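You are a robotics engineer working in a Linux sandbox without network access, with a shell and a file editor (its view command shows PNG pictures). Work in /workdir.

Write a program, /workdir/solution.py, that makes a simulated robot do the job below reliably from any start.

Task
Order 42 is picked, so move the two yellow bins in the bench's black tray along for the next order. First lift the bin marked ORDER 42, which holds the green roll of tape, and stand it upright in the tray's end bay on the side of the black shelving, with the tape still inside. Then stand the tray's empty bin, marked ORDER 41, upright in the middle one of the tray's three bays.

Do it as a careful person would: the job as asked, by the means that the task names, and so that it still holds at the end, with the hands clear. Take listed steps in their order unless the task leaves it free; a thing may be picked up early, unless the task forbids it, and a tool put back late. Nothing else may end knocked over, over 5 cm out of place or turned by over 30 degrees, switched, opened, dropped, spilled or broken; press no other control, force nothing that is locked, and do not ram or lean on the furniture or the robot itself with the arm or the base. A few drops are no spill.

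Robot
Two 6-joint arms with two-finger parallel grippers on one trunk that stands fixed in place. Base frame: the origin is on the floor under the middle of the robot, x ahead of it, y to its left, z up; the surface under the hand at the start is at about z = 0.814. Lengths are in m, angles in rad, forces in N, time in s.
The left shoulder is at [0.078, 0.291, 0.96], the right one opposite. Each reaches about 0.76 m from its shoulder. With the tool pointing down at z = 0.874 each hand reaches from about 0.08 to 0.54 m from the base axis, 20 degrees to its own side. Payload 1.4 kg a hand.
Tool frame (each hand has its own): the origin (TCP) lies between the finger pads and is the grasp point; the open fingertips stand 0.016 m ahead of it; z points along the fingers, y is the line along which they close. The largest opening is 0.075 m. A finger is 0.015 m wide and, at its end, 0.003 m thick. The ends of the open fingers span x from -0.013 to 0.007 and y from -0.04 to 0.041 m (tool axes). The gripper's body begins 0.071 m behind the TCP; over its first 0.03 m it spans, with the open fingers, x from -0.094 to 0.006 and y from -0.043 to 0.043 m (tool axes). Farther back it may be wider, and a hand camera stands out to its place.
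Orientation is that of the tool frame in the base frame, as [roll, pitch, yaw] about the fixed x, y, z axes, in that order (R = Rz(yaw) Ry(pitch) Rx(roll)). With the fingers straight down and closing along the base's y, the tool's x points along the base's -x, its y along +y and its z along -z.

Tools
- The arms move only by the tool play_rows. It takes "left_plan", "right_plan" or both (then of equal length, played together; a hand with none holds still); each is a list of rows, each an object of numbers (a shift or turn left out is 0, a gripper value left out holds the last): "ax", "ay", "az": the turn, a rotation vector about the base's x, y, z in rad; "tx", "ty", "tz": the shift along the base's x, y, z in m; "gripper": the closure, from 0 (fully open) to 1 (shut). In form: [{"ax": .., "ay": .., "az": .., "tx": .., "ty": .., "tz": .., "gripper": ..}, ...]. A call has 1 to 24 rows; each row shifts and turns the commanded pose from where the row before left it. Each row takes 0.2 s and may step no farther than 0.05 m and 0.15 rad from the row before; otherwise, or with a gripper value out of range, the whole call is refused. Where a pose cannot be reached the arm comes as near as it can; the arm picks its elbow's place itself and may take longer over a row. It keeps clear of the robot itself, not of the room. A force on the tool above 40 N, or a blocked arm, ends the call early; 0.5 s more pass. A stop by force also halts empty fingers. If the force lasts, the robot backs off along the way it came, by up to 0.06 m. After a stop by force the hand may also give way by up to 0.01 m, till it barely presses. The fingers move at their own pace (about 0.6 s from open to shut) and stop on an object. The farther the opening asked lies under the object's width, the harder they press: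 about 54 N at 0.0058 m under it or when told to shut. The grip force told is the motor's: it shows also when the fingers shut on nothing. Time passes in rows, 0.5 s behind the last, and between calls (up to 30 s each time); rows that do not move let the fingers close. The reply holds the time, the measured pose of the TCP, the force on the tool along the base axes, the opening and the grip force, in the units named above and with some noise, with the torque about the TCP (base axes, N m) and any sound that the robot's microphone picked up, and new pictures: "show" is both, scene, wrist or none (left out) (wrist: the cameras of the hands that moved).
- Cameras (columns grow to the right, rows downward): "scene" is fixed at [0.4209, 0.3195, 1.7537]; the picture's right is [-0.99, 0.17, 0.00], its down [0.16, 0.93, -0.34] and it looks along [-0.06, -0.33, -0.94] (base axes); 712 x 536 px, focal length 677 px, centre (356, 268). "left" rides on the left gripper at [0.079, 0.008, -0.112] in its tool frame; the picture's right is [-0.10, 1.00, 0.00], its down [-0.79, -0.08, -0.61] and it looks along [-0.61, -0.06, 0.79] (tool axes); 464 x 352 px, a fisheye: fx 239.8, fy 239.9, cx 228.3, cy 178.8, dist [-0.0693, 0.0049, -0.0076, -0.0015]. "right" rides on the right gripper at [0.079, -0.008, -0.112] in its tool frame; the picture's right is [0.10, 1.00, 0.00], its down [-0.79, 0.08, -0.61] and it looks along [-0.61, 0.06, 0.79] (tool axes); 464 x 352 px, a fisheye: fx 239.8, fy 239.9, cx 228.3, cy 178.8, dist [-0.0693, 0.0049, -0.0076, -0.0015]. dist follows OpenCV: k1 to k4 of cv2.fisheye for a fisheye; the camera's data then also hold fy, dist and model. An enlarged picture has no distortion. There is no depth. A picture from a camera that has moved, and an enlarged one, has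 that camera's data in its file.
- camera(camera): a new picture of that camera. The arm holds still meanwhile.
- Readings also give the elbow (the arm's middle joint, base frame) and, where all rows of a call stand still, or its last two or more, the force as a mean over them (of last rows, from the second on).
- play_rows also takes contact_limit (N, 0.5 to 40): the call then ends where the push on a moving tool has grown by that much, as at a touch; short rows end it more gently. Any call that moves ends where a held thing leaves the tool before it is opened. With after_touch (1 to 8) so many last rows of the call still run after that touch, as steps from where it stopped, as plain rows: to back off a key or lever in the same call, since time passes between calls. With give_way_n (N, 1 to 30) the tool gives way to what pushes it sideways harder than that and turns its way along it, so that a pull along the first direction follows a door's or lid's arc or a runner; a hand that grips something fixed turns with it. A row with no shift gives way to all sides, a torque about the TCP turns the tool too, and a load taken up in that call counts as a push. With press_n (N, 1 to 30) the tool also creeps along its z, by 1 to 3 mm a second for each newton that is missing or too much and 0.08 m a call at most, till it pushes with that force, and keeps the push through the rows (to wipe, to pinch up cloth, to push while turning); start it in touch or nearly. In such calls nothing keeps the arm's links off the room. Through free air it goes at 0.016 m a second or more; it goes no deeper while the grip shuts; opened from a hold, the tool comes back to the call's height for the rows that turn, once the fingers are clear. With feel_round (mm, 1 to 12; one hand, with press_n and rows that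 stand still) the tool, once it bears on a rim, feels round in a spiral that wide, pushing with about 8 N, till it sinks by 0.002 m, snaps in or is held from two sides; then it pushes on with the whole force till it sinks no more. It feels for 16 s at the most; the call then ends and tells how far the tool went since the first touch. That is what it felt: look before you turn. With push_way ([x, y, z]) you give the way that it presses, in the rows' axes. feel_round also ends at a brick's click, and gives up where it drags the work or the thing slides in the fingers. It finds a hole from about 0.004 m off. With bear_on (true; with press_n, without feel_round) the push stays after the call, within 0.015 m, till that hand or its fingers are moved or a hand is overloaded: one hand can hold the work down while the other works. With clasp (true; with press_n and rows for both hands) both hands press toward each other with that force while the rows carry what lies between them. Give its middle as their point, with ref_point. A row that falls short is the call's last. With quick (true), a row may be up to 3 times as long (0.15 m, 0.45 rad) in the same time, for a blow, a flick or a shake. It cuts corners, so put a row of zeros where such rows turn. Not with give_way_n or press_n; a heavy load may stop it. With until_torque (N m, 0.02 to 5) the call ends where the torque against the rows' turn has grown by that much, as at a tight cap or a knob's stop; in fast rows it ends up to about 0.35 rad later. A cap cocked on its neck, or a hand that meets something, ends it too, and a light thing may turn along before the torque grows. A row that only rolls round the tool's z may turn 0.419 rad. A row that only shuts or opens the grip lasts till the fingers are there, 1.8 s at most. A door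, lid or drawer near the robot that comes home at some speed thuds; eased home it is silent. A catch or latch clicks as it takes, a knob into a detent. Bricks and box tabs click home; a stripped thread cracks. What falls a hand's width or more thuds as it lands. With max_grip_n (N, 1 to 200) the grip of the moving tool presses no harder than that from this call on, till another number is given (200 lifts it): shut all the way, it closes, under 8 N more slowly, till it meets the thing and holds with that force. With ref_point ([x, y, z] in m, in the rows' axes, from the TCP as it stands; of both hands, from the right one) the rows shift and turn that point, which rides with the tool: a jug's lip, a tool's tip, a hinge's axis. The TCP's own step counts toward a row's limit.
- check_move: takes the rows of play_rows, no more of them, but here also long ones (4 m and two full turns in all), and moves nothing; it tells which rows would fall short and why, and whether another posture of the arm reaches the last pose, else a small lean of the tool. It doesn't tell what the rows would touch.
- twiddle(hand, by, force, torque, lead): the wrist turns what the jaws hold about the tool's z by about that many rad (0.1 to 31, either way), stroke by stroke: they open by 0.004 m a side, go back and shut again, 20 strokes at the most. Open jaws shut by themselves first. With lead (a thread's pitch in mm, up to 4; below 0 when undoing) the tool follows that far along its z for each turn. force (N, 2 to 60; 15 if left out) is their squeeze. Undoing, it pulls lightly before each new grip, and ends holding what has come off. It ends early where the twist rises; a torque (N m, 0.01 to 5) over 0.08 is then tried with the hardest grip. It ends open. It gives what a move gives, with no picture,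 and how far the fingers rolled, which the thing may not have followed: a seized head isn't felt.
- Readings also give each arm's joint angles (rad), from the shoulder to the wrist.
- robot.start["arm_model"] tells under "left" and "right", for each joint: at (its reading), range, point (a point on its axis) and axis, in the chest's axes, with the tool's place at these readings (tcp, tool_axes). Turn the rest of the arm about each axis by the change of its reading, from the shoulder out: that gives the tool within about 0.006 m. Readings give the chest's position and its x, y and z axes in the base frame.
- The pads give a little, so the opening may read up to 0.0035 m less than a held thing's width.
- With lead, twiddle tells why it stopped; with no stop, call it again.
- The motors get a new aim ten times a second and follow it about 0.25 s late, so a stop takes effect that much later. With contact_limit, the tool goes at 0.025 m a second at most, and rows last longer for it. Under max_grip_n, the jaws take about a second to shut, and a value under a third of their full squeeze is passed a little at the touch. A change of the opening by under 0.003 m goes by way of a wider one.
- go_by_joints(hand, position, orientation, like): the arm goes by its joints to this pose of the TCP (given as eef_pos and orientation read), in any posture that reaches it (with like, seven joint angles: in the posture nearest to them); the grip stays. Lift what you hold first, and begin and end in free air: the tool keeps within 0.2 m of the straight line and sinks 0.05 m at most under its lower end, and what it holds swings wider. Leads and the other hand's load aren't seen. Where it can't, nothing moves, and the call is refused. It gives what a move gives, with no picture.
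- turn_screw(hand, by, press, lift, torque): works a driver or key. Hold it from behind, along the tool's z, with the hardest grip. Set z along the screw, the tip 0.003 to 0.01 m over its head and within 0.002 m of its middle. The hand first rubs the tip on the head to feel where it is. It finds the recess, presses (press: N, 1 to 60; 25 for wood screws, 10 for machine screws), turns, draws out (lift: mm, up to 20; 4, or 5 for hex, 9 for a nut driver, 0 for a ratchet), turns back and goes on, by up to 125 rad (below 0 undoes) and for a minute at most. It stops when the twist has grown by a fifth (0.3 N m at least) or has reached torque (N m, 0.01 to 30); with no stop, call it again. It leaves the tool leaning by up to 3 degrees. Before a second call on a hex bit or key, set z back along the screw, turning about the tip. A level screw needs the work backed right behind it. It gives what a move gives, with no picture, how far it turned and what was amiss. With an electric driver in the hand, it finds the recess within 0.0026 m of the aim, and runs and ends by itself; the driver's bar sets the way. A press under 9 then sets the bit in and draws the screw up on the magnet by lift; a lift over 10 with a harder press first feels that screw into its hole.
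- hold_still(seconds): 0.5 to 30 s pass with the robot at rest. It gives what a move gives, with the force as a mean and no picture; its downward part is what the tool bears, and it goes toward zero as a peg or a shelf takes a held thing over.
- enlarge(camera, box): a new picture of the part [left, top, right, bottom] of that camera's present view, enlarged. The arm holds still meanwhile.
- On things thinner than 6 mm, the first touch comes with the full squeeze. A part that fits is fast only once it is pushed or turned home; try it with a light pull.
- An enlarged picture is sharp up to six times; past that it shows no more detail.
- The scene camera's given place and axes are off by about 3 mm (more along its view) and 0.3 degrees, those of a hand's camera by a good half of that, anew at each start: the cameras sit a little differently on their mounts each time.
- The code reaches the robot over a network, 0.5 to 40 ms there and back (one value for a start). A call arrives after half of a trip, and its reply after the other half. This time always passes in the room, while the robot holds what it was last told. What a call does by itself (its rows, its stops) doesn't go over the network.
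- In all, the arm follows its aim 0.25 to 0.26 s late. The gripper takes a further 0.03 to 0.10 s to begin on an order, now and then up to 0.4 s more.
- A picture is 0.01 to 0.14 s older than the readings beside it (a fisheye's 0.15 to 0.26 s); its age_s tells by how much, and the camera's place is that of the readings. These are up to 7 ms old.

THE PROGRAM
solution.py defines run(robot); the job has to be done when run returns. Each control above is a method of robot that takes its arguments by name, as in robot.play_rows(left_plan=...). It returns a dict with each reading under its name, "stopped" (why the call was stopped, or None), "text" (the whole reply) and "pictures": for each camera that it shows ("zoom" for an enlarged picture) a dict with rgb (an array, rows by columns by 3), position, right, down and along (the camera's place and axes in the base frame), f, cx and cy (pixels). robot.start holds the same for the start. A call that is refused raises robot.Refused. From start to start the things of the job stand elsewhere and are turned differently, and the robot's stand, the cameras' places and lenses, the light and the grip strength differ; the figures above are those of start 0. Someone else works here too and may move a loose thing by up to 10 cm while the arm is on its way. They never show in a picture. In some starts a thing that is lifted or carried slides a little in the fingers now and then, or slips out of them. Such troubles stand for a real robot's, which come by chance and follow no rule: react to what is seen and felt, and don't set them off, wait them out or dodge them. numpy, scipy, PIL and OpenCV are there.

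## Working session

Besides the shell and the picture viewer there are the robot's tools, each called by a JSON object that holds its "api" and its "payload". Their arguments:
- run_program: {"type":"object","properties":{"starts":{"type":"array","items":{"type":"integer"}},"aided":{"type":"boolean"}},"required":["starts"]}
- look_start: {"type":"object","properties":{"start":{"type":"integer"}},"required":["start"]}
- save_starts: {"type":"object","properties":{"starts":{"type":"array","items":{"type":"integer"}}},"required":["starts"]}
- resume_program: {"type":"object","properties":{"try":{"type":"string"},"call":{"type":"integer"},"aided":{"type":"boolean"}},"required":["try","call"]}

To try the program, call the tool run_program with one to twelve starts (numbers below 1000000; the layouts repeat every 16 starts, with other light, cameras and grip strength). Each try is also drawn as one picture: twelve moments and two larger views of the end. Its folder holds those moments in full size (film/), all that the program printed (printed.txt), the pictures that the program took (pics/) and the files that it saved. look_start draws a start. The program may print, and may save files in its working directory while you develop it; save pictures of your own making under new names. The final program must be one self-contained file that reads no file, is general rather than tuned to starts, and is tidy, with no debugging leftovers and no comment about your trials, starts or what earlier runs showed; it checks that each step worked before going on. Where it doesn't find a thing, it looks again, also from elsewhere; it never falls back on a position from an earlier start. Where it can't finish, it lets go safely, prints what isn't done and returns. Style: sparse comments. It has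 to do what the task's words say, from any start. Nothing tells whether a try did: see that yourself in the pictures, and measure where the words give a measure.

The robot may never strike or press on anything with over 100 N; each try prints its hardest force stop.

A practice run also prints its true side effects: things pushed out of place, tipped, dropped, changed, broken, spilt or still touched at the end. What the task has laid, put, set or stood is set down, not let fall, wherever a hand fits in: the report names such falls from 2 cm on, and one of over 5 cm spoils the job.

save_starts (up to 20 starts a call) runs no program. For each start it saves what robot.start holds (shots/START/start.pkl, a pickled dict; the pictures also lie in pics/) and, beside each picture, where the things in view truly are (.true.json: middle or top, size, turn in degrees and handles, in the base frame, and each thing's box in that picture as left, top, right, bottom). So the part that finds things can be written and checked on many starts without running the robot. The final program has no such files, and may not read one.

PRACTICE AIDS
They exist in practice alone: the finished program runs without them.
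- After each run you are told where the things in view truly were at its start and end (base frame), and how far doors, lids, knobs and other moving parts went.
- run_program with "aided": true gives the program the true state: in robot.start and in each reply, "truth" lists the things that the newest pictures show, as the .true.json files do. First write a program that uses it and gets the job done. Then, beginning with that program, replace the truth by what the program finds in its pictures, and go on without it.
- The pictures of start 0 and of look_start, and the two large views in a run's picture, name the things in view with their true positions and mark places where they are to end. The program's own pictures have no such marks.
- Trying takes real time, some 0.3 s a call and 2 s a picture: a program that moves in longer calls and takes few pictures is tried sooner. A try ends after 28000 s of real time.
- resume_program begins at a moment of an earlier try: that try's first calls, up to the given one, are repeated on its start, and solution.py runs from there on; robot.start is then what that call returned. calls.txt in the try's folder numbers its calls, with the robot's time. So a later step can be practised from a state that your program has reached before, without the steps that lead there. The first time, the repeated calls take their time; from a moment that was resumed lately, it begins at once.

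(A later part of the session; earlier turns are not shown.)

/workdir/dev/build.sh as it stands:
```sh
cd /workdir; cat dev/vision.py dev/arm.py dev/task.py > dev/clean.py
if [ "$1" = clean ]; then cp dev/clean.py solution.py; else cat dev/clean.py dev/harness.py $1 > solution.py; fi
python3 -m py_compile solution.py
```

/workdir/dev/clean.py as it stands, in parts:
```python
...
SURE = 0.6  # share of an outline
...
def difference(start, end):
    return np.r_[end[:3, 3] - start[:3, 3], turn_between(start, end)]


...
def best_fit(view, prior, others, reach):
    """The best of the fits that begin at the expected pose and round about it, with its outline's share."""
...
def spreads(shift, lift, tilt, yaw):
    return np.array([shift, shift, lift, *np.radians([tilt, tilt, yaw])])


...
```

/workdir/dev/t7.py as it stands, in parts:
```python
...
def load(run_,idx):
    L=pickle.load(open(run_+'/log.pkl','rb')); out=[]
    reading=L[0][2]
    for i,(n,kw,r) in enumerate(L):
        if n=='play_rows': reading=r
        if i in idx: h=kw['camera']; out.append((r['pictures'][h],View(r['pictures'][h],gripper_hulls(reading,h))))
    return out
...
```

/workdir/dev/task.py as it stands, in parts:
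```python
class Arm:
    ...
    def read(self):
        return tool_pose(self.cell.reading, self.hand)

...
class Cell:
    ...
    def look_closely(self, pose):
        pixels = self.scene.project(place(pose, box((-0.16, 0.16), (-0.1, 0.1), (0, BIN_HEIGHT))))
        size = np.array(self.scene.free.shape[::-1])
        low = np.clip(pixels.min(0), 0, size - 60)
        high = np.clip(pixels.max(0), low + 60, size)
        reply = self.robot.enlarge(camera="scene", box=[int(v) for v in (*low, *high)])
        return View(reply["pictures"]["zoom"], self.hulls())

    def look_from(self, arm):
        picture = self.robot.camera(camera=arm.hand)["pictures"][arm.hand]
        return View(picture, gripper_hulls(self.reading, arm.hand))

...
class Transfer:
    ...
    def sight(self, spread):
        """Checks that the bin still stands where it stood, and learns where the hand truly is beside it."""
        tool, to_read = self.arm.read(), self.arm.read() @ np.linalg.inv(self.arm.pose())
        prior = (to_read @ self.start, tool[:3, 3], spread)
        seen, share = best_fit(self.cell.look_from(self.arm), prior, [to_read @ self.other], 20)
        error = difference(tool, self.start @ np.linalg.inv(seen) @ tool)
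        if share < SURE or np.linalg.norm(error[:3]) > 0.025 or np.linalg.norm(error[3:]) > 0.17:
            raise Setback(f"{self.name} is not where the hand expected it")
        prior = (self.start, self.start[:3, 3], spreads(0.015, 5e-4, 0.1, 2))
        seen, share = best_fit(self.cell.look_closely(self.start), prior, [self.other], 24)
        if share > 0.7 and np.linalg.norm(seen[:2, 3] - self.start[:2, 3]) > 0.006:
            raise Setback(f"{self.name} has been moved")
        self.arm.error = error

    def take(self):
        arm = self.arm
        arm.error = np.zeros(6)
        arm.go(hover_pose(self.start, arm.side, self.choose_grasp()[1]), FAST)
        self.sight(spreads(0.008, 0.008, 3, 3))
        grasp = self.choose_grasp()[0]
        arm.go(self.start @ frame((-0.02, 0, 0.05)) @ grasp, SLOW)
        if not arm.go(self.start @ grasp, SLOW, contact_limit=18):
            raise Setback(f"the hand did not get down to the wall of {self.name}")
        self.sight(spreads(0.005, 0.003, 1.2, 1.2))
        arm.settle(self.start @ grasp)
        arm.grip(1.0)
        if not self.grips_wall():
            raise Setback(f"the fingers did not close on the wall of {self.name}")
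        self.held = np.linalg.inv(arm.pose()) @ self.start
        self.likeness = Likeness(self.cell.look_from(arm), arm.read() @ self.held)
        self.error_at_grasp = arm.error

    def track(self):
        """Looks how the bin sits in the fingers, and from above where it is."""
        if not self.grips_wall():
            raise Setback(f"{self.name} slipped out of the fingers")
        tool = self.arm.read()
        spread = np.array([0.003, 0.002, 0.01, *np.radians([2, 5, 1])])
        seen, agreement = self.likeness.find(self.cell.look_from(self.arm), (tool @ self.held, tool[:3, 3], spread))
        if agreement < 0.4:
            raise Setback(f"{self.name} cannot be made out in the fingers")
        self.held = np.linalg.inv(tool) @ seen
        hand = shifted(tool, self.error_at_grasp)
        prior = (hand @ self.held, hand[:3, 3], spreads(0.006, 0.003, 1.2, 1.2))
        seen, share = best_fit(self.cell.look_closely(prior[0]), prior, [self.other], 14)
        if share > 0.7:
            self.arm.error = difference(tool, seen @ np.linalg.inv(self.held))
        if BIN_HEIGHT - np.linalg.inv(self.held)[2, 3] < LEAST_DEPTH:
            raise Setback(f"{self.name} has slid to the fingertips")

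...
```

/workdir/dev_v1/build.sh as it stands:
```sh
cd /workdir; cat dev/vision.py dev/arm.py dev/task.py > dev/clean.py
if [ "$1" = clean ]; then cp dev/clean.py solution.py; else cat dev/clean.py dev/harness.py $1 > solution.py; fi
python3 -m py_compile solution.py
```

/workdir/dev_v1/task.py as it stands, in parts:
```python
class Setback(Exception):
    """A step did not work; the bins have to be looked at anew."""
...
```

```bash
cd /workdir && cut -c1-220 runs/018_start1615/trace.txt; cut -c1-220 runs/018_start1613/trace.txt; python3 - <<'EOF'
import json,glob,numpy as np
for f in sorted(glob.glob('/workdir/runs/015_start1615/pics/0[0-5]*_right.json')):
    d=json.load(open(f)); print(f[-14:],d['position'],d['along'],d['right'])
EOF
```

```text
survey #5 t=4 est [527 -28 877] y1.0 t0.0 f-0 TRUE d[-2  6  0] y1 t0 f0 in bay frame [47 171 -0 | 0.0 0.0 0.7] True 0.98 0.99 1.00 1.00
survey #5 t=4 est [527 139 877] y0.7 t0.0 f-0 TRUE d[-4  6  0] y0 t0 f0 in bay frame [48 169 -0 | 0.0 0.0 0.4] True 0.98 0.99 1.00 1.00
sight  #8 t=9 est [527 -28 877] y1.0 t0.0 f-0 TRUE d[-2  6  0] y1 t0 f0 err[-1 2 -5 | -0.8 1.1 -1.2] lag[0 2 -3 | -0.4 0.6 -0.1] gap75.2  0.81 1.00
sight  #12 t=15 est [527 -28 877] y1.0 t0.0 f-0 TRUE d[-2  6  0] y1 t0 f0 err[-1 4 -7 | -1.3 0.5 -0.7] lag[-0 -1 -6 | -0.1 0.7 -0.0] gap75.2  0.96 1.00
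take   #15 t=18 est [527 -28 877] y1.0 t0.0 f-0 TRUE d[-3  6 -1] y1 t0 f0 err[-1 4 -7 | -1.3 0.5 -0.7] lag[-0 -3 -5 | -0.7 0.5 -0.3] gap10.5 grasp[-10 -64 100 | 0.6 -22.0 0.3] 0.96 1.00
track  #20 t=22 est [503 -34 905] y0.1 t2.4 f24 TRUE d[-2  6  0] y0 t3 f23 err[0 1 -11 | -1.0 1.1 -0.7] lag[4 7 18 | 2.3 -2.9 0.1] gap10.4 grasp[-10 -63 98 | 2.7 -21.8 -0.0] L0.68 1.00
track  #23 t=24 est [503 -28 911] y0.1 t0.9 f32 TRUE d[-3  6  1] y0 t1 f30 err[1 2 -11 | -1.1 0.9 -1.0] lag[5 6 18 | 2.5 -2.7 0.1] gap10.4 grasp[-9 -63 96 | 3.2 -22.0 -0.3] L0.74 1.00
track  #26 t=26 est [495 -66 912] y0.4 t0.3 f34 TRUE d[-2  6  1] y0 t0 f32 err[1 5 -11 | -0.5 0.8 -0.7] lag[6 4 16 | 2.6 -2.9 0.1] gap10.4 grasp[-9 -62 95 | 3.6 -22.3 -0.4] L0.78 0.97
track  #29 t=28 est [ 492 -112  910] y0.3 t0.8 f31 TRUE d[-2  5  1] y0 t1 f30 err[1 6 -11 | 0.0 0.8 -0.8] lag[5 4 16 | 2.1 -3.2 0.1] gap10.4 grasp[-8 -63 95 | 3.9 -22.2 -0.6] L0.72 0.97
track  #32 t=30 est [ 488 -155  912] y0.1 t3.7 f27 TRUE d[-1  5 -2] y0 t4 f26 err[1 6 -10 | -0.1 0.9 -0.9] lag[5 3 15 | 1.7 -3.0 -0.0] gap10.1 grasp[-9 -63 96 | 3.5 -18.7 -0.5] L0.67 0.98
track  #36 t=33 est [ 485 -157  913] y0.3 t0.5 f35 TRUE d[-1  5 -1] y0 t1 f34 err[1 6 -11 | 0.4 0.8 -1.1] lag[6 3 7 | 1.3 -1.4 -0.1] gap10.1 grasp[-9 -63 93 | 3.9 -18.8 -0.6] L0.65 0.97
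track  #40 t=37 est [ 481 -200  908] y0.2 t2.3 f27 TRUE d[-1  3 -1] y0 t0 f30 err[1 7 -11 | -1.5 0.3 -1.2] lag[3 2 13 | 1.2 -2.5 0.1] gap10.1 grasp[-8 -62 91 | 4.3 -19.4 -0.7] L0.63 0.84
set_down#44 t=43 est [ 482 -200  876] y0.5 t3.1 f-7 TRUE d[-2  4 -2] y0 t0 f0 err[1 7 -11 | -1.5 0.3 -1.2] lag[1 2 -2 | 0.1 0.2 -0.2] gap10.1 F[-2.8, -0.4, 0.3]
survey #51 t=50 est [ 482 -198  877] y0.3 t0.0 f-0 TRUE d[-2  6  0] y0 t0 f0 in bay frame [2 1 -0 | 0.0 0.0 0.1] True 1.00 1.00 0.99 1.00
survey #51 t=50 est [527 138 877] y0.6 t0.0 f-0 TRUE d[-4  5  0] y0 t0 f0 in bay frame [48 169 -0 | 0.0 0.0 0.3] True 1.00 1.00 0.99 1.00
sight  #54 t=54 est [527 138 877] y0.6 t0.0 f-0 TRUE d[-4  5  0] y0 t0 f0 err[-4 6 4 | -1.3 -2.1 0.0] lag[1 -2 -1 | 0.1 0.2 0.2] gap74.7  0.84 1.00
sight  #58 t=60 est [527 138 877] y0.6 t0.0 f-0 TRUE d[-4  5  0] y0 t0 f0 err[-4 3 3 | -1.5 -2.2 -0.0] lag[0 2 -7 | 0.4 0.7 -0.1] gap74.7  0.99 1.00
take   #61 t=62 est [527 138 877] y0.6 t0.0 f-0 TRUE d[-4  7 -1] y0 t0 f0 err[-4 3 3 | -1.5 -2.2 -0.0] lag[-2 3 -7 | 1.2 0.8 -0.1] gap10.3 grasp[-8 64 103 | -0.8 -22.2 0.1] 0.99 1.00
track  #67 t=68 est [505 144 903] y0.1 t2.9 f22 TRUE d[-3  6 -5] y0 t4 f25 err[-4 7 6 | 2.4 -1.8 -1.0] lag[5 -7 14 | -1.6 -2.6 -0.1] gap10.1 grasp[-10 65 112 | 0.3 -21.7 -1.1] L0.58 1.00
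track  #71 t=71 est [503 135 909] y-0.2 t0.4 f31 TRUE d[-3  6 -6] y0 t1 f35 err[-5 6 8 | 3.0 -2.0 -1.4] lag[4 -3 15 | -1.7 -2.4 0.5] gap10.1 grasp[-10 66 114 | 0.8 -21.7 -1.3] L0.58 0.98
track  #76 t=77 est [498  99 909] y0.8 t0.2 f31 TRUE d[-2  7 -6] y1 t1 f36 err[-5 8 8 | 2.9 -1.9 -1.1] lag[7 -7 6 | -1.3 -1.7 0.1] gap10.1 grasp[-11 65 114 | 0.9 -21.8 -1.3] L0.56 0.98
track  #79 t=79 est [493  52 909] y0.5 t0.2 f31 TRUE d[-3  6 -6] y0 t1 f36 err[-6 7 7 | 2.9 -2.1 -0.9] lag[5 -6 7 | -1.3 -1.4 -0.0] gap10.1 grasp[-12 66 114 | 1.0 -22.2 -1.2] L0.58 0.99
track  #82 t=82 est [485  11 913] y0.2 t2.3 f30 TRUE d[-3  6 -4] y0 t3 f33 err[-6 5 6 | 1.8 -1.9 -0.6] lag[5 -7 7 | -1.4 -1.6 0.1] gap10.1 grasp[-12 65 109 | 0.0 -19.4 -0.8] L0.63 1.00
track  #85 t=83 est [485   9 911] y-0.1 t0.9 f31 TRUE d[-2  6 -4] y0 t1 f34 err[-7 3 6 | 1.9 -2.1 -0.9] lag[5 -5 6 | -1.5 -0.9 0.2] gap10.1 grasp[-12 65 109 | -0.0 -19.4 -0.8] L0.63 1.00
track  #88 t=86 est [481 -30 910] y0.5 t1.9 f30 TRUE d[-2  4 -3] y0 t1 f34 err[-6 4 5 | -0.1 -1.6 -0.7] lag[3 -7 5 | -1.6 -1.1 0.3] gap10.1 grasp[-12 65 109 | -0.1 -19.3 -0.8] L0.60 0.99
set_down#91 t=90 est [484 -33 875] y0.6 t1.8 f-5 TRUE d[-3  4 -3] y0 t1 f0 err[-6 4 5 | -0.1 -1.6 -0.7] lag[1 -4 -2 | -0.1 0.1 0.2] gap10.1 F[-3.8, 2.5, -1.1]
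survey #98 t=98 est [ 482 -198  877] y0.4 t0.0 f-0 TRUE d[-2  6  0] y0 t0 f0 in bay frame [2 1 -0 | 0.0 0.0 0.1] True 0.99 0.99 1.00 1.00
survey #98 t=98 est [484 -31 877] y0.6 t0.0 f-0 TRUE d[-3  5  0] y0 t0 f0 in bay frame [5 -0 -0 | 0.0 0.0 0.3] True 0.99 0.99 1.00 1.00
Done: ORDER 42 stands in the end bay with its tape, and ORDER 41 in the middle bay.
survey #5 t=4 est [572  65 878] y0.7 t0.0 f0 TRUE d[-1 -1  1] y1 t0 f0 in bay frame [39 172 0 | -0.0 0.0 0.5] True 1.00 0.95 0.98 0.98
survey #5 t=4 est [573 232 878] y0.5 t0.0 f0 TRUE d[-1 -1  1] y0 t0 f0 in bay frame [40 170 0 | 0.0 0.0 0.3] True 1.00 0.95 0.98 0.98
sight  #8 t=10 est [572  65 878] y0.7 t0.0 f0 TRUE d[-1 -1  1] y1 t0 f0 err[-1 -4 0 | 1.5 0.6 -3.0] lag[-1 2 -3 | -0.4 0.2 -0.2] gap74.9  0.98 0.96
sight  #12 t=14 est [572  65 878] y0.7 t0.0 f0 TRUE d[-1 -1  1] y1 t0 f0 err[-2 -1 -2 | 1.5 0.7 -2.7] lag[0 -0 -5 | -0.2 0.3 0.1] gap74.9  0.94 0.98
take   #14 t=16 est [572  65 878] y0.7 t0.0 f0 TRUE d[-1 -4 -1] y2 t1 f0 err[-2 -1 -2 | 1.5 0.7 -2.7] lag[-1 -2 -7 | -1.2 0.7 0.3] gap10.6 grasp[-39 -61 103 | 0.5 -30.2 0.4] 0.94 0.98
track  #20 t=22 est [553  64 914] y0.6 t3.3 f33 TRUE d[0 0 2] y1 t4 f29 err[1 2 1 | 0.2 0.8 -2.4] lag[7 8 16 | 2.7 -3.0 -0.3] gap10.3 grasp[-40 -60 104 | 2.1 -30.1 -0.3] L0.86 0.93
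track  #25 t=26 est [551  67 910] y0.4 t0.4 f31 TRUE d[0 0 3] y1 t1 f28 err[-1 4 2 | -0.3 0.9 -2.0] lag[8 7 27 | 3.5 -3.5 -0.8] gap10.3 grasp[-40 -59 104 | 2.3 -30.2 -0.1] L0.89 1.00
track  #28 t=29 est [548  23 914] y-0.3 t0.5 f35 TRUE d[0 0 3] y0 t1 f33 err[-1 5 3 | -0.4 0.9 -1.8] lag[8 6 25 | 2.9 -3.8 -0.3] gap10.3 grasp[-40 -59 104 | 2.3 -30.3 0.0] L0.88 0.98
track  #31 t=31 est [541 -20 910] y-0.6 t1.6 f30 TRUE d[-1  0  1] y0 t0 f31 err[-1 4 0 | 0.9 1.2 -2.0] lag[10 6 23 | 2.7 -3.8 0.4] gap10.3 grasp[-40 -59 104 | 2.3 -30.2 0.0] L0.88 0.93
track! #37 t=37 est [536 -67 895] y-0.7 t2.5 f14 TRUE d[ 0 -1  0] y0 t4 f12 err[-2 7 2 | -0.2 1.0 -2.6] lag[2 1 5 | -0.1 -0.7 0.1] gap11.7 L0.62 0.94
set_down#39 t=40 est [535 -67 893] y-0.7 t2.7 f11 TRUE d[-1 -1 -1] y-1 t3 f13 err[-2 7 2 | -0.2 1.0 -2.6] lag[2 1 -1 | 0.2 -0.3 0.1] gap11.6 F[-1.4, -1.1, -0.8]
Looking again: ORDER 42 has slid to the fingertips.
survey #46 t=47 est [535 -75 886] y-1.8 t8.1 f-1 TRUE d[0 0 0] y-2 t7 f-1 in bay frame [1 40 9 | 8.1 0.6 -2.1] True 0.99 0.99 0.95 0.97
survey #46 t=47 est [573 232 878] y0.4 t0.0 f0 TRUE d[-1 -1  1] y0 t0 f0 in bay frame [40 170 0 | 0.0 0.0 0.2] True 0.99 0.99 0.95 0.97
sight  #49 t=51 est [535 -75 886] y-1.8 t8.1 f-1 TRUE d[0 0 0] y-2 t7 f-1 err[0 -3 1 | 1.6 1.6 -3.3] lag[-2 3 -1 | -0.0 0.5 0.2] gap74.7  1.00 0.99
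sight  #53 t=56 est [535 -75 886] y-1.8 t8.1 f-1 TRUE d[0 0 0] y-2 t7 f-1 err[-0 -2 -0 | 1.7 1.7 -3.1] lag[-3 -1 -5 | -0.4 0.5 0.3] gap74.7  0.99 0.98
take   #58 t=62 est [535 -75 886] y-1.8 t8.1 f-1 TRUE d[ 0 -2 -1] y-1 t6 f3 err[-0 -2 -0 | 1.7 1.7 -3.1] lag[1 -1 6 | -0.5 -0.9 0.1] gap9.9 grasp[-10 -64 103 | 0.6 -22.1 -0.3] 0.99 0.98
track  #64 t=68 est [535 -68 908] y0.1 t2.7 f27 TRUE d[0 0 1] y0 t4 f23 err[1 -2 3 | -0.7 1.3 -3.2] lag[5 7 17 | 2.2 -2.7 -0.2] gap9.8 grasp[-11 -63 105 | 0.5 -22.1 -0.1] L0.78 0.93
track  #68 t=72 est [ 531 -104  909] y0.1 t0.3 f31 TRUE d[-1 -1  0] y0 t1 f29 err[-0 -0 3 | -0.4 1.5 -3.0] lag[5 4 18 | 2.0 -3.1 0.6] gap9.8 grasp[-10 -64 104 | 0.7 -22.1 -0.2] L0.82 0.98
set_down#71 t=76 est [ 531 -101  882] y0.7 t1.1 f2 TRUE d[-2  0 -2] y1 t3 f-1 err[-0 -0 3 | -0.4 1.5 -3.0] lag[4 2 -1 | 0.2 -1.0 0.0] gap9.6 F[-5.5, -1.3, -0.7]
survey #78 t=84 est [ 531 -102  878] y0.4 t0.1 f0 TRUE d[-1  0  1] y0 t0 f0 in bay frame [-2 4 0 | 0.1 0.0 0.2] True 0.98 0.97 0.94 0.97
survey #78 t=84 est [573 232 878] y0.5 t0.0 f0 TRUE d[-1 -1  1] y0 t0 f0 in bay frame [40 170 0 | 0.0 0.0 0.3] True 0.98 0.97 0.94 0.97
sight  #81 t=89 est [573 232 878] y0.5 t0.0 f0 TRUE d[-1 -1  1] y0 t0 f0 err[-5 -3 2 | 1.4 0.2 -0.8] lag[0 1 -2 | -0.1 0.5 -0.1] gap74.7  0.99 0.98
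sight  #85 t=94 est [573 232 878] y0.5 t0.0 f0 TRUE d[ 50 -10   1] y0 t0 f0 err[-5 -12 1 | 1.0 0.6 -0.9] lag[-0 0 -8 | -0.3 0.7 0.3] gap74.7  0.63 0.34
take   #89 t=100 est [573 232 878] y0.5 t0.0 f0 TRUE d[ 50 -10   0] y0 t0 f0 err[-5 -12 1 | 1.0 0.6 -0.9] lag[-2 2 -5 | 0.5 0.4 -0.3] gap10.2 grasp[-9 64 99 | -0.7 -21.8 0.4] 0.63 0.34
track  #95 t=105 est [553 234 909] y0.2 t0.7 f31 TRUE d[ 51 -11   1] y0 t1 f29 err[-5 -12 1 | 1.0 0.6 -0.9] lag[3 -2 17 | -0.9 -2.5 0.2] gap10.2 grasp[-10 64 100 | -1.2 -21.8 0.4] L0.96 0.35
track  #98 t=108 est [550 190 912] y0.3 t0.4 f33 TRUE d[ 51 -12   1] y0 t1 f31 err[-5 -12 1 | 1.0 0.6 -0.9] lag[2 -2 14 | -1.0 -2.2 0.0] gap10.2 grasp[-11 65 100 | -1.1 -21.7 0.4] L0.95 0.58
track  #101 t=111 est [542 149 910] y0.1 t0.2 f33 TRUE d[ 50 -13   0] y0 t1 f30 err[-5 -12 1 | 1.0 0.6 -0.9] lag[2 -4 13 | -0.8 -1.8 0.1] gap10.2 grasp[-11 65 100 | -1.3 -21.9 0.5] L0.92 0.55
track  #106 t=116 est [538 105 912] y0.4 t0.3 f34 TRUE d[ 50 -13   0] y0 t1 f31 err[-5 -12 1 | 1.0 0.6 -0.9] lag[2 -4 2 | -0.7 -0.6 0.1] gap10.2 grasp[-11 65 99 | -1.5 -21.8 0.5] L0.91 0.32
track  #109 t=118 est [531  64 907] y0.1 t0.5 f29 TRUE d[ 49 -13   1] y0 t1 f26 err[-5 -12 1 | 1.0 0.6 -0.9] lag[3 -5 4 | -1.0 -0.6 0.2] gap10.2 grasp[-10 65 99 | -1.7 -21.9 0.5] L0.89 0.35
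set_down#112 t=123 est [532  61 890] y0.0 t0.3 f12 TRUE d[ 50 -13  -1] y0 t0 f12 err[-5 -12 1 | 1.0 0.6 -0.9] lag[2 -2 -3 | 0.0 -0.1 0.3] gap10.2 F[-4.2, 2.1, -1.1]
survey #119 t=130 est [ 531 -102  878] y0.4 t0.1 f0 TRUE d[-1  0  1] y0 t0 f0 in bay frame [-2 4 0 | 0.1 0.0 0.2] True 1.00 1.00 0.98 0.97
survey #119 t=130 est [483  72 887] y-0.1 t4.2 f3 TRUE d[0 0 3] y0 t4 f-3 in bay frame [-54 9 10 | -0.1 4.2 -0.3] True 1.00 1.00 0.98 0.97
sight  #122 t=136 est [483  72 887] y-0.1 t4.2 f3 TRUE d[0 0 3] y0 t4 f-3 err[-0 0 3 | 1.1 -0.1 -1.1] lag[0 -2 -2 | 0.3 0.6 0.2] gap75.0  0.99 1.00
sight  #126 t=141 est [483  72 887] y-0.1 t4.2 f3 TRUE d[0 0 3] y0 t4 f-3 err[-0 -3 4 | 1.0 0.0 -1.3] lag[-1 0 -6 | -0.1 0.8 -0.2] gap75.0  0.95 0.98
take   #129 t=144 est [483  72 887] y-0.1 t4.2 f3 TRUE d[-1  1  3] y-1 t4 f-3 err[-0 -3 4 | 1.0 0.0 -1.3] lag[-2 2 -3 | 1.0 0.7 -0.1] gap10.2 grasp[-8 63 100 | -1.1 -22.0 0.0] 0.95 0.98
track  #135 t=149 est [508  75 903] y-0.1 t2.9 f22 TRUE d[1 0 4] y0 t3 f17 err[2 -4 4 | 1.6 -0.3 -1.9] lag[6 -4 18 | -2.1 -2.9 0.1] gap10.0 grasp[-8 61 100 | -3.1 -22.4 0.3] L0.50 0.94
track  #138 t=152 est [507  71 913] y0.1 t0.7 f34 TRUE d[1 0 5] y0 t1 f28 err[1 -5 3 | 1.1 -0.7 -1.7] lag[4 -3 15 | -2.2 -2.5 0.3] gap10.0 grasp[-8 61 98 | -4.0 -22.8 0.7] L0.54 1.00
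track  #142 t=155 est [533  61 913] y0.4 t0.7 f34 TRUE d[ 1 -1  5] y1 t1 f29 err[-0 -4 4 | 1.2 -0.4 -1.7] lag[6 -3 7 | -1.3 -1.3 0.1] gap10.0 grasp[-10 62 98 | -3.9 -22.2 0.5] L0.56 1.00
set_down#147 t=162 est [537  60 882] y0.4 t0.1 f5 TRUE d[ 1 -1  4] y1 t0 f0 err[-0 -4 4 | 1.2 -0.4 -1.7] lag[2 -1 -3 | -0.0 -0.1 0.1] gap10.0 F[-6.3, 2.7, -2.3]
survey #154 t=170 est [ 531 -102  878] y0.4 t0.1 f0 TRUE d[-1  0  1] y0 t0 f0 in bay frame [-2 4 0 | 0.1 0.0 0.2] True 1.00 0.95 0.98 0.97
survey #154 t=170 est [535  60 878] y0.5 t0.0 f0 TRUE d[-1 -1  1] y1 t0 f0 in bay frame [3 -2 0 | -0.0 0.0 0.3] True 1.00 0.95 0.98 0.97
Done: ORDER 42 stands in the end bay with its tape, and ORDER 41 in the middle bay.
000_right.json [0.2208, -0.1534, 1.1275] [0.6116, 0.0601, -0.7889] [-0.0983, 0.9951, -0.0003]
007_right.json [0.3363, -0.1069, 1.067] [0.8619, 0.0769, -0.5011] [-0.1074, 0.9937, -0.0323]
012_right.json [0.4031, -0.1086, 0.9969] [0.8692, 0.1012, -0.484] [-0.1305, 0.991, -0.027]
017_right.json [0.4034, -0.1091, 0.9951] [0.8645, 0.0999, -0.4927] [-0.1225, 0.9924, -0.0136]
023_right.json [0.3772, -0.1082, 1.0263] [0.8625, 0.088, -0.4985] [-0.1118, 0.9935, -0.0182]
026_right.json [0.3774, -0.1073, 1.0285] [0.8719, 0.1078, -0.4776] [-0.1148, 0.9933, 0.0147]
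030_right.json [0.371, -0.1527, 1.0255] [0.868, 0.1228, -0.4811] [-0.1, 0.9923, 0.0727]
033_right.json [0.3649, -0.1959, 1.0266] [0.8728, 0.1159, -0.4742] [-0.1099, 0.9931, 0.0405]
036_right.json [0.3592, -0.2393, 1.0238] [0.8704, 0.1121, -0.4794] [-0.1127, 0.9933, 0.0276]
040_right.json [0.3549, -0.2825, 1.0247] [0.8715, 0.107, -0.4787] [-0.1085, 0.9938, 0.0245]
043_right.json [0.3516, -0.2851, 1.0204] [0.8729, 0.1265, -0.4713] [-0.1097, 0.992, 0.0631]
046_right.json [0.3519, -0.2862, 1.0258] [0.8731, 0.105, -0.476] [-0.1127, 0.9936, 0.0125]
052_right.json [0.3532, -0.283, 1.0208] [0.8669, 0.1341, -0.4801] [-0.1169, 0.991, 0.0657]
```

```bash
cd /workdir && python3 - <<'EOF'
s=open('dev/task.py').read()
old=s[s.index("        seen, share = best_fit(self.cell.look_from(self.arm), prior"):s.index("    def take(self):")]
new='''        seen, hand_share = best_fit(self.cell.look_from(self.arm), prior, [to_read @ self.other], 20)
        error = difference(tool, self.start @ np.linalg.inv(seen) @ tool)
        if hand_share < SURE or np.linalg.norm(error[:3]) > 0.025 or np.linalg.norm(error[3:]) > 0.17:
            raise Setback(f"{self.name} is not where the hand expected it")
        prior = (self.start, self.start[:3, 3], spreads(0.015, 5e-4, 0.1, 2))
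        seen, share = best_fit(self.cell.look_closely(self.start), prior, [self.other], 24)
        moved = np.linalg.norm(seen[:2, 3] - self.start[:2, 3]) > 0.006
        if (moved and share > SURE) or max(share, hand_share) < 0.8:
            raise Setback(f"{self.name} is not where it stood")
        self.arm.error = error

'''
s=s.replace(old,new)
s=s.replace("            self.arm.error = difference(tool, seen @ np.linalg.inv(self.held))\n","            self.arm.error = (self.arm.error + difference(tool, seen @ np.linalg.inv(self.held))) / 2\n")
open('dev/task.py','w').write(s)
EOF
sh dev/build.sh; cat > dev/sumr.py <<'EOF'
import sys,re,numpy as np
for r in sys.argv[1:]:
    T=open(r+'/trace.txt').read().split('\n')
    sv=[l for l in T if l.startswith('survey')]; tk=[l for l in T if l.startswith('take ')]
    si=[[float(x) for x in l.split('gap')[1].split()[1:]] for l in T if l.startswith('sight ')]
    tr=[l for l in T if l.startswith('track ')]
    Ls=[float(l.split(' L')[1].split()[0]) for l in tr]; sh=[float(l.split()[-1]) for l in tr]
    tf=[re.search(r'TRUE.* t(\d+) f(-?\d+)',l) for l in tr]; f=[int(m[2]) for m in tf if m] or [0]; t=[int(m[1]) for m in tf if m] or [0]
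    sd=[re.search(r'TRUE.* t(\d+) f(-?\d+)',l) for l in T if l.startswith('set_down')]
    ss=[float(x) for l in sv[::2] for x in re.split('True|False',l)[1].split()[1::2]]
    print(r[5:],'takes',len(tk),'tracks',len(tr),'sight min',np.min(si,0),'survey min',min(ss),'L',min(Ls),'sh',min(sh),'f',min(f),max(f),'t',max(t),'down',[(int(m[1]),int(m[2])) for m in sd if m],'end',[re.search(r'frame \[(.*?)\|.* (\S+)\]',l).groups() for l in sv[-2:]])
EOF
```

```text
(no output)
```

{"api": "run_program", "payload": {"starts": [2400,2401,2402,2403,2405,2407,2409,2411,2412,2413,2414,2415], "aided": true}}

```text
start 2400: the program ran to its end; ended at 85 s after 85 calls; force stops 0; side effects: none; picture: runs/019_start2400/film.png
truly, at the start (base frame, m): parts bin middle [0.45, 0.066, 0.877], turned -89.0 degrees; right tray bay top [0.433, -0.106, 0.814], turned -90.0 degrees; parts bin middle [0.452, 0.233, 0.877], turned -90.0 degrees; middle tray bay top [0.433, 0.062, 0.814], turned -90.0 degrees; insulating tape middle [0.436, 0.066, 0.827], turned -90.0 degrees
truly, at the end (base frame, m): parts bin middle [0.435, -0.109, 0.877], turned -90.0 degrees; right tray bay top [0.433, -0.106, 0.814], turned -90.0 degrees; parts bin middle [0.437, 0.058, 0.877], turned -90.0 degrees; middle tray bay top [0.433, 0.062, 0.814], turned -90.0 degrees; insulating tape middle [0.421, -0.109, 0.827], turned -91.0 degrees; parts bin middle [0.12, -0.633, 1.061], turned -179.0 degrees
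truly, parts that move: clamp lever turns from 0 (shut) to 75 (open) degrees: 0 at the start, 0 to 0 on the way, 0 at the end
Done: ORDER 42 stands in the end bay with its tape, and ORDER 41 in the middle bay.

start 2401: the program ran to its end; ended at 98 s after 97 calls; force stops 0; side effects: none; picture: runs/019_start2401/film.png
truly, at the start (base frame, m): parts bin middle [0.525, 0.016, 0.877], turned -89.0 degrees; right tray bay top [0.483, -0.156, 0.814], turned -90.0 degrees; parts bin middle [0.526, 0.183, 0.877], turned -90.0 degrees; middle tray bay top [0.483, 0.012, 0.814], turned -90.0 degrees; insulating tape middle [0.511, 0.016, 0.827], turned -90.0 degrees
truly, at the end (base frame, m): parts bin middle [0.488, -0.154, 0.877], turned -90.0 degrees; right tray bay top [0.483, -0.156, 0.814], turned -90.0 degrees; parts bin middle [0.487, 0.015, 0.877], turned -90.0 degrees; middle tray bay top [0.483, 0.012, 0.814], turned -90.0 degrees; insulating tape middle [0.474, -0.154, 0.827], turned -91.0 degrees; parts bin middle [0.17, -0.683, 1.061], turned -179.0 degrees
truly, parts that move: clamp lever turns from 0 (shut) to 75 (open) degrees: 0 at the start, 0 to 0 on the way, 0 at the end; tablet holder slides from 0 (shut) to 60 (open) mm: -0 at the start, -0 to -0 on the way, -0 at the end
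sight! #48 t=49 est [525 181 877] y0.8 t0.0 f-0 TRUE d[ 29 -10   0] y0 t0 f0 err[0 0 0 | 0.0 0.0 0.0] lag[2 0 -0 | -0.3 0.3 0.2] gap75.2 0.99
take!  #48 t=49 est [525 181 877] y0.8 t0.0 f-0 TRUE d[ 29 -10   0] y0 t0 f0 err[0 0 0 | 0.0 0.0 0.0] lag[2 0 -0 | -0.3 0.3 0.2] gap75.2 0.99
Looking again: ORDER 41 is not where the hand expected it.
Done: ORDER 42 stands in the end bay with its tape, and ORDER 41 in the middle bay.

start 2402: the program ran to its end; ended at 92 s after 94 calls; force stops 0; side effects: none; picture: runs/019_start2402/film.png
truly, at the start (base frame, m): parts bin middle [0.398, 0.066, 0.877], turned -89.0 degrees; right tray bay top [0.433, -0.106, 0.814], turned -90.0 degrees; parts bin middle [0.399, 0.233, 0.877], turned -90.0 degrees; middle tray bay top [0.433, 0.063, 0.814], turned -90.0 degrees; insulating tape middle [0.385, 0.066, 0.827], turned -90.0 degrees
truly, at the end (base frame, m): parts bin middle [0.437, -0.11, 0.877], turned -90.0 degrees; right tray bay top [0.433, -0.106, 0.814], turned -90.0 degrees; parts bin middle [0.438, 0.057, 0.877], turned -90.0 degrees; middle tray bay top [0.433, 0.063, 0.814], turned -90.0 degrees; insulating tape middle [0.424, -0.11, 0.827], turned -91.0 degrees
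truly, parts that move: clamp lever turns from 0 (shut) to 75 (open) degrees: 0 at the start, 0 to 0 on the way, 0 at the end; tablet holder slides from 0 (shut) to 60 (open) mm: -0 at the start, -0 to -0 on the way, -0 at the end
Done: ORDER 42 stands in the end bay with its tape, and ORDER 41 in the middle bay.

start 2403: the program ran to its end; ended at 93 s after 92 calls; force stops 0; side effects: none; picture: runs/019_start2403/film.png
truly, at the start (base frame, m): parts bin middle [0.508, 0.016, 0.877], turned -89.0 degrees; right tray bay top [0.483, -0.156, 0.814], turned -90.0 degrees; parts bin middle [0.493, 0.189, 0.877], turned -88.0 degrees; middle tray bay top [0.483, 0.012, 0.814], turned -90.0 degrees; insulating tape middle [0.494, 0.016, 0.827], turned -90.0 degrees
truly, at the end (base frame, m): parts bin middle [0.487, -0.161, 0.877], turned -90.0 degrees; right tray bay top [0.483, -0.156, 0.814], turned -90.0 degrees; parts bin middle [0.486, 0.008, 0.877], turned -90.0 degrees; middle tray bay top [0.483, 0.012, 0.814], turned -90.0 degrees; insulating tape middle [0.474, -0.16, 0.827], turned -91.0 degrees; parts bin middle [0.17, -0.683, 1.061], turned -179.0 degrees
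truly, parts that move: clamp lever turns from 0 (shut) to 75 (open) degrees: 0 at the start, 0 to 0 on the way, 0 at the end; tablet holder slides from 0 (shut) to 60 (open) mm: -0 at the start, -0 to -0 on the way, -0 at the end
Done: ORDER 42 stands in the end bay with its tape, and ORDER 41 in the middle bay.

start 2405: the program ran to its end; ended at 94 s after 96 calls; force stops 0; side effects: none; picture: runs/019_start2405/film.png
truly, at the start (base frame, m): parts bin middle [0.56, -0.034, 0.877], turned -89.0 degrees; right tray bay top [0.533, -0.206, 0.814], turned -90.0 degrees; parts bin middle [0.562, 0.133, 0.877], turned -90.0 degrees; middle tray bay top [0.533, -0.038, 0.814], turned -90.0 degrees; insulating tape middle [0.547, -0.034, 0.827], turned -90.0 degrees
truly, at the end (base frame, m): parts bin middle [0.531, -0.205, 0.877], turned -90.0 degrees; right tray bay top [0.533, -0.206, 0.814], turned -90.0 degrees; parts bin middle [0.535, -0.041, 0.877], turned -90.0 degrees; middle tray bay top [0.533, -0.038, 0.814], turned -90.0 degrees; insulating tape middle [0.517, -0.205, 0.827], turned -91.0 degrees; parts bin middle [0.22, -0.733, 1.061], turned -179.0 degrees
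truly, parts that move: tare key slides from 0 (shut) to 2 (open) mm: -0 at the start, -0 to -0 on the way, -0 at the end; clamp lever turns from 0 (shut) to 75 (open) degrees: 0 at the start, 0 to 0 on the way, 0 at the end; tablet holder slides from 0 (shut) to 60 (open) mm: -0 at the start, -0 to -0 on the way, -0 at the end
   !! call 78 t=75.3 None ["left hand out of reach, approached as far as the arm can: row 4 (row 4: the arm can't take that pose from this posture; short by 0.007 m and 0
Done: ORDER 42 stands in the end bay with its tape, and ORDER 41 in the middle bay.

start 2407: the program ran to its end; ended at 145 s after 139 calls; force stops 0; side effects: none; picture: runs/019_start2407/film.png
truly, at the start (base frame, m): parts bin middle [0.508, -0.034, 0.877], turned -89.0 degrees; right tray bay top [0.483, -0.206, 0.814], turned -90.0 degrees; parts bin middle [0.51, 0.133, 0.877], turned -90.0 degrees; middle tray bay top [0.483, -0.037, 0.814], turned -90.0 degrees; insulating tape middle [0.495, -0.034, 0.827], turned -90.0 degrees
truly, at the end (base frame, m): parts bin middle [0.483, -0.207, 0.877], turned -90.0 degrees; right tray bay top [0.483, -0.206, 0.814], turned -90.0 degrees; parts bin middle [0.487, -0.04, 0.877], turned -90.0 degrees; middle tray bay top [0.483, -0.037, 0.814], turned -90.0 degrees; insulating tape middle [0.47, -0.206, 0.827], turned -90.0 degrees
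truly, parts that move: tare key slides from 0 (shut) to 2 (open) mm: -0 at the start, -0 to -0 on the way, -0 at the end; clamp lever turns from 0 (shut) to 75 (open) degrees: 0 at the start, 0 to 0 on the way, 0 at the end; tablet holder slides from 0 (shut) to 60 (open) mm: -0 at the start, -0 to -0 on the way, -0 at the end
track! #89 t=91 est [490  -1 908] y0.7 t0.3 f30 TRUE d[ -4 -18  20] y2 t9 f-1 err[2 -3 -5 | 0.7 2.4 1.2] lag[-3 -3 -5 | -0.2 1.1 -0.6] gap11.7 L0.26
Looking again: ORDER 41 cannot be made out in the fingers.
Done: ORDER 42 stands in the end bay with its tape, and ORDER 41 in the middle bay.

start 2409: the program ran to its end; ended at 105 s after 96 calls; force stops 0; side effects: none; picture: runs/019_start2409/film.png
truly, at the start (base frame, m): parts bin middle [0.497, 0.016, 0.877], turned -89.0 degrees; right tray bay top [0.533, -0.156, 0.814], turned -90.0 degrees; parts bin middle [0.498, 0.183, 0.877], turned -90.0 degrees; middle tray bay top [0.533, 0.013, 0.814], turned -90.0 degrees; insulating tape middle [0.484, 0.016, 0.827], turned -90.0 degrees
truly, at the end (base frame, m): parts bin middle [0.537, -0.157, 0.877], turned -90.0 degrees; right tray bay top [0.533, -0.156, 0.814], turned -90.0 degrees; parts bin middle [0.539, 0.009, 0.877], turned -90.0 degrees; middle tray bay top [0.533, 0.013, 0.814], turned -90.0 degrees; insulating tape middle [0.523, -0.157, 0.827], turned -91.0 degrees; parts bin middle [0.22, -0.683, 1.061], turned -179.0 degrees
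truly, parts that move: clamp lever turns from 0 (shut) to 75 (open) degrees: 0 at the start, 0 to 0 on the way, 0 at the end; tablet holder slides from 0 (shut) to 60 (open) mm: -0 at the start, -0 to -0 on the way, -0 at the end
sight! #51 t=57 est [504 185 878] y0.1 t0.0 f0 TRUE d[-24  -3   1] y1 t0 f0 err[0 0 0 | 0.0 0.0 0.0] lag[3 1 -1 | -0.1 0.3 0.2] gap74.8 1.00
take!  #51 t=57 est [504 185 878] y0.1 t0.0 f0 TRUE d[-24  -3   1] y1 t0 f0 err[0 0 0 | 0.0 0.0 0.0] lag[3 1 -1 | -0.1 0.3 0.2] gap74.8 1.00
Looking again: ORDER 41 is not where the hand expected it.
Done: ORDER 42 stands in the end bay with its tape, and ORDER 41 in the middle bay.

start 2411: the program ran to its end; ended at 98 s after 87 calls; force stops 0; side effects: none; picture: runs/019_start2411/film.png
truly, at the start (base frame, m): parts bin middle [0.537, 0.066, 0.877], turned -89.0 degrees; right tray bay top [0.533, -0.106, 0.814], turned -90.0 degrees; parts bin middle [0.538, 0.233, 0.877], turned -90.0 degrees; middle tray bay top [0.533, 0.062, 0.814], turned -90.0 degrees; insulating tape middle [0.523, 0.066, 0.827], turned -90.0 degrees
truly, at the end (base frame, m): parts bin middle [0.539, -0.103, 0.877], turned -90.0 degrees; right tray bay top [0.533, -0.106, 0.814], turned -90.0 degrees; parts bin middle [0.537, 0.061, 0.877], turned -90.0 degrees; middle tray bay top [0.533, 0.062, 0.814], turned -90.0 degrees; parts bin middle [0.22, -0.633, 1.061], turned -179.0 degrees; insulating tape middle [0.526, -0.103, 0.827], turned -91.0 degrees
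truly, parts that move: clamp lever turns from 0 (shut) to 75 (open) degrees: 0 at the start, 0 to 0 on the way, 0 at the end
Done: ORDER 42 stands in the end bay with its tape, and ORDER 41 in the middle bay.

start 2412: the program ran to its end; ended at 93 s after 95 calls; force stops 0; side effects: none; picture: runs/019_start2412/film.png
truly, at the start (base frame, m): parts bin middle [0.512, -0.034, 0.877], turned -89.0 degrees; right tray bay top [0.483, -0.206, 0.814], turned -90.0 degrees; parts bin middle [0.514, 0.133, 0.877], turned -90.0 degrees; middle tray bay top [0.483, -0.038, 0.814], turned -90.0 degrees; insulating tape middle [0.499, -0.034, 0.827], turned -90.0 degrees
truly, at the end (base frame, m): parts bin middle [0.482, -0.204, 0.877], turned -90.0 degrees; right tray bay top [0.483, -0.206, 0.814], turned -90.0 degrees; parts bin middle [0.486, -0.039, 0.877], turned -90.0 degrees; middle tray bay top [0.483, -0.038, 0.814], turned -90.0 degrees; insulating tape middle [0.468, -0.204, 0.827], turned -91.0 degrees
truly, parts that move: tare key slides from 0 (shut) to 2 (open) mm: -0 at the start, -0 to -0 on the way, -0 at the end; clamp lever turns from 0 (shut) to 75 (open) degrees: 0 at the start, 0 to 0 on the way, 0 at the end; tablet holder slides from 0 (shut) to 60 (open) mm: -0 at the start, -0 to -0 on the way, -0 at the end
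sight! #47 t=47 est [516 134 878] y0.4 t0.0 f0 TRUE d[62 11  1] y2 t0 f0 err[0 0 0 | 0.0 0.0 0.0] lag[3 -2 -1 | 0.0 -0.2 -0.1] gap75.2 0.60 0.40
take!  #47 t=47 est [516 134 878] y0.4 t0.0 f0 TRUE d[62 11  1] y2 t0 f0 err[0 0 0 | 0.0 0.0 0.0] lag[3 -2 -1 | 0.0 -0.2 -0.1] gap75.2 0.60 0.40
Looking again: ORDER 41 is not where it stood.
Done: ORDER 42 stands in the end bay with its tape, and ORDER 41 in the middle bay.

start 2413: the program ran to its end; ended at 103 s after 101 calls; force stops 0; side effects: none; picture: runs/019_start2413/film.png
truly, at the start (base frame, m): parts bin middle [0.573, 0.066, 0.877], turned -89.0 degrees; right tray bay top [0.533, -0.106, 0.814], turned -90.0 degrees; parts bin middle [0.574, 0.233, 0.877], turned -90.0 degrees; middle tray bay top [0.533, 0.062, 0.814], turned -90.0 degrees; insulating tape middle [0.559, 0.066, 0.827], turned -90.0 degrees
truly, at the end (base frame, m): parts bin middle [0.539, -0.108, 0.877], turned -90.0 degrees; right tray bay top [0.533, -0.106, 0.814], turned -90.0 degrees; parts bin middle [0.522, 0.068, 0.877], turned -90.0 degrees; middle tray bay top [0.533, 0.062, 0.814], turned -90.0 degrees; parts bin middle [0.22, -0.633, 1.061], turned -179.0 degrees; insulating tape middle [0.525, -0.108, 0.827], turned -90.0 degrees
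truly, parts that move: clamp lever turns from 0 (shut) to 75 (open) degrees: 0 at the start, 0 to 0 on the way, 0 at the end
   !! call 9 t=11.4 None ["right hand out of reach, approached as far as the arm can: row 3 (row 3: the arm can't take that pose from this posture; short by 0.007 m and 0
   !! call 80 t=83.1 None ['left hand out of reach, approached as far as the arm can: row 3 (row 3: joint 4 at its end (1 is at the shoulder); short by 0.011 m and 0.0 ra
   !! call 83 t=85.3 None ['left hand out of reach, approached as far as the arm can: row 3 (row 3: joint 4 at its end (1 is at the shoulder); short by 0.01 m and 0.0 rad
   !! call 86 t=87.2 None ['left hand out of reach, approached as far as the arm can: row 2 (row 2: joint 4 at its end (1 is at the shoulder); short by 0.007 m and 0.0 ra
   !! call 89 t=89.2 None ['left hand out of reach, approached as far as the arm can: row 2 (row 2: joint 4 at its end (1 is at the shoulder); short by 0.005 m and 0.017 
Done: ORDER 42 stands in the end bay with its tape, and ORDER 41 in the middle bay.

start 2414: the program ran to its end; ended at 92 s after 89 calls; force stops 0; side effects: none; picture: runs/019_start2414/film.png
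truly, at the start (base frame, m): parts bin middle [0.454, 0.016, 0.877], turned -89.0 degrees; right tray bay top [0.433, -0.156, 0.814], turned -90.0 degrees; parts bin middle [0.455, 0.183, 0.877], turned -90.0 degrees; insulating tape middle [0.44, 0.016, 0.827], turned -90.0 degrees
truly, at the end (base frame, m): parts bin middle [0.435, -0.154, 0.877], turned -90.0 degrees; right tray bay top [0.433, -0.156, 0.814], turned -90.0 degrees; parts bin middle [0.436, 0.013, 0.877], turned -90.0 degrees; middle tray bay top [0.433, 0.012, 0.814], turned -90.0 degrees; insulating tape middle [0.421, -0.154, 0.827], turned -91.0 degrees
truly, parts that move: clamp lever turns from 0 (shut) to 75 (open) degrees: 0 at the start, 0 to 0 on the way, 0 at the end
Done: ORDER 42 stands in the end bay with its tape, and ORDER 41 in the middle bay.

start 2415: the program ran to its end; ended at 95 s after 91 calls; force stops 0; side effects: none; picture: runs/019_start2415/film.png
truly, at the start (base frame, m): parts bin middle [0.529, -0.034, 0.877], turned -89.0 degrees; right tray bay top [0.483, -0.206, 0.814], turned -90.0 degrees; parts bin middle [0.531, 0.133, 0.877], turned -90.0 degrees; middle tray bay top [0.483, -0.038, 0.814], turned -90.0 degrees; insulating tape middle [0.516, -0.034, 0.827], turned -90.0 degrees
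truly, at the end (base frame, m): parts bin middle [0.486, -0.205, 0.877], turned -90.0 degrees; right tray bay top [0.483, -0.206, 0.814], turned -90.0 degrees; parts bin middle [0.485, -0.04, 0.877], turned -90.0 degrees; middle tray bay top [0.483, -0.038, 0.814], turned -90.0 degrees; insulating tape middle [0.472, -0.204, 0.827], turned -91.0 degrees
truly, parts that move: clamp lever turns from 0 (shut) to 75 (open) degrees: 0 at the start, 0 to 0 on the way, 0 at the end; tablet holder slides from 0 (shut) to 60 (open) mm: -0 at the start, -0 to -0 on the way, -0 at the end
Done: ORDER 42 stands in the end bay with its tape, and ORDER 41 in the middle bay.
```

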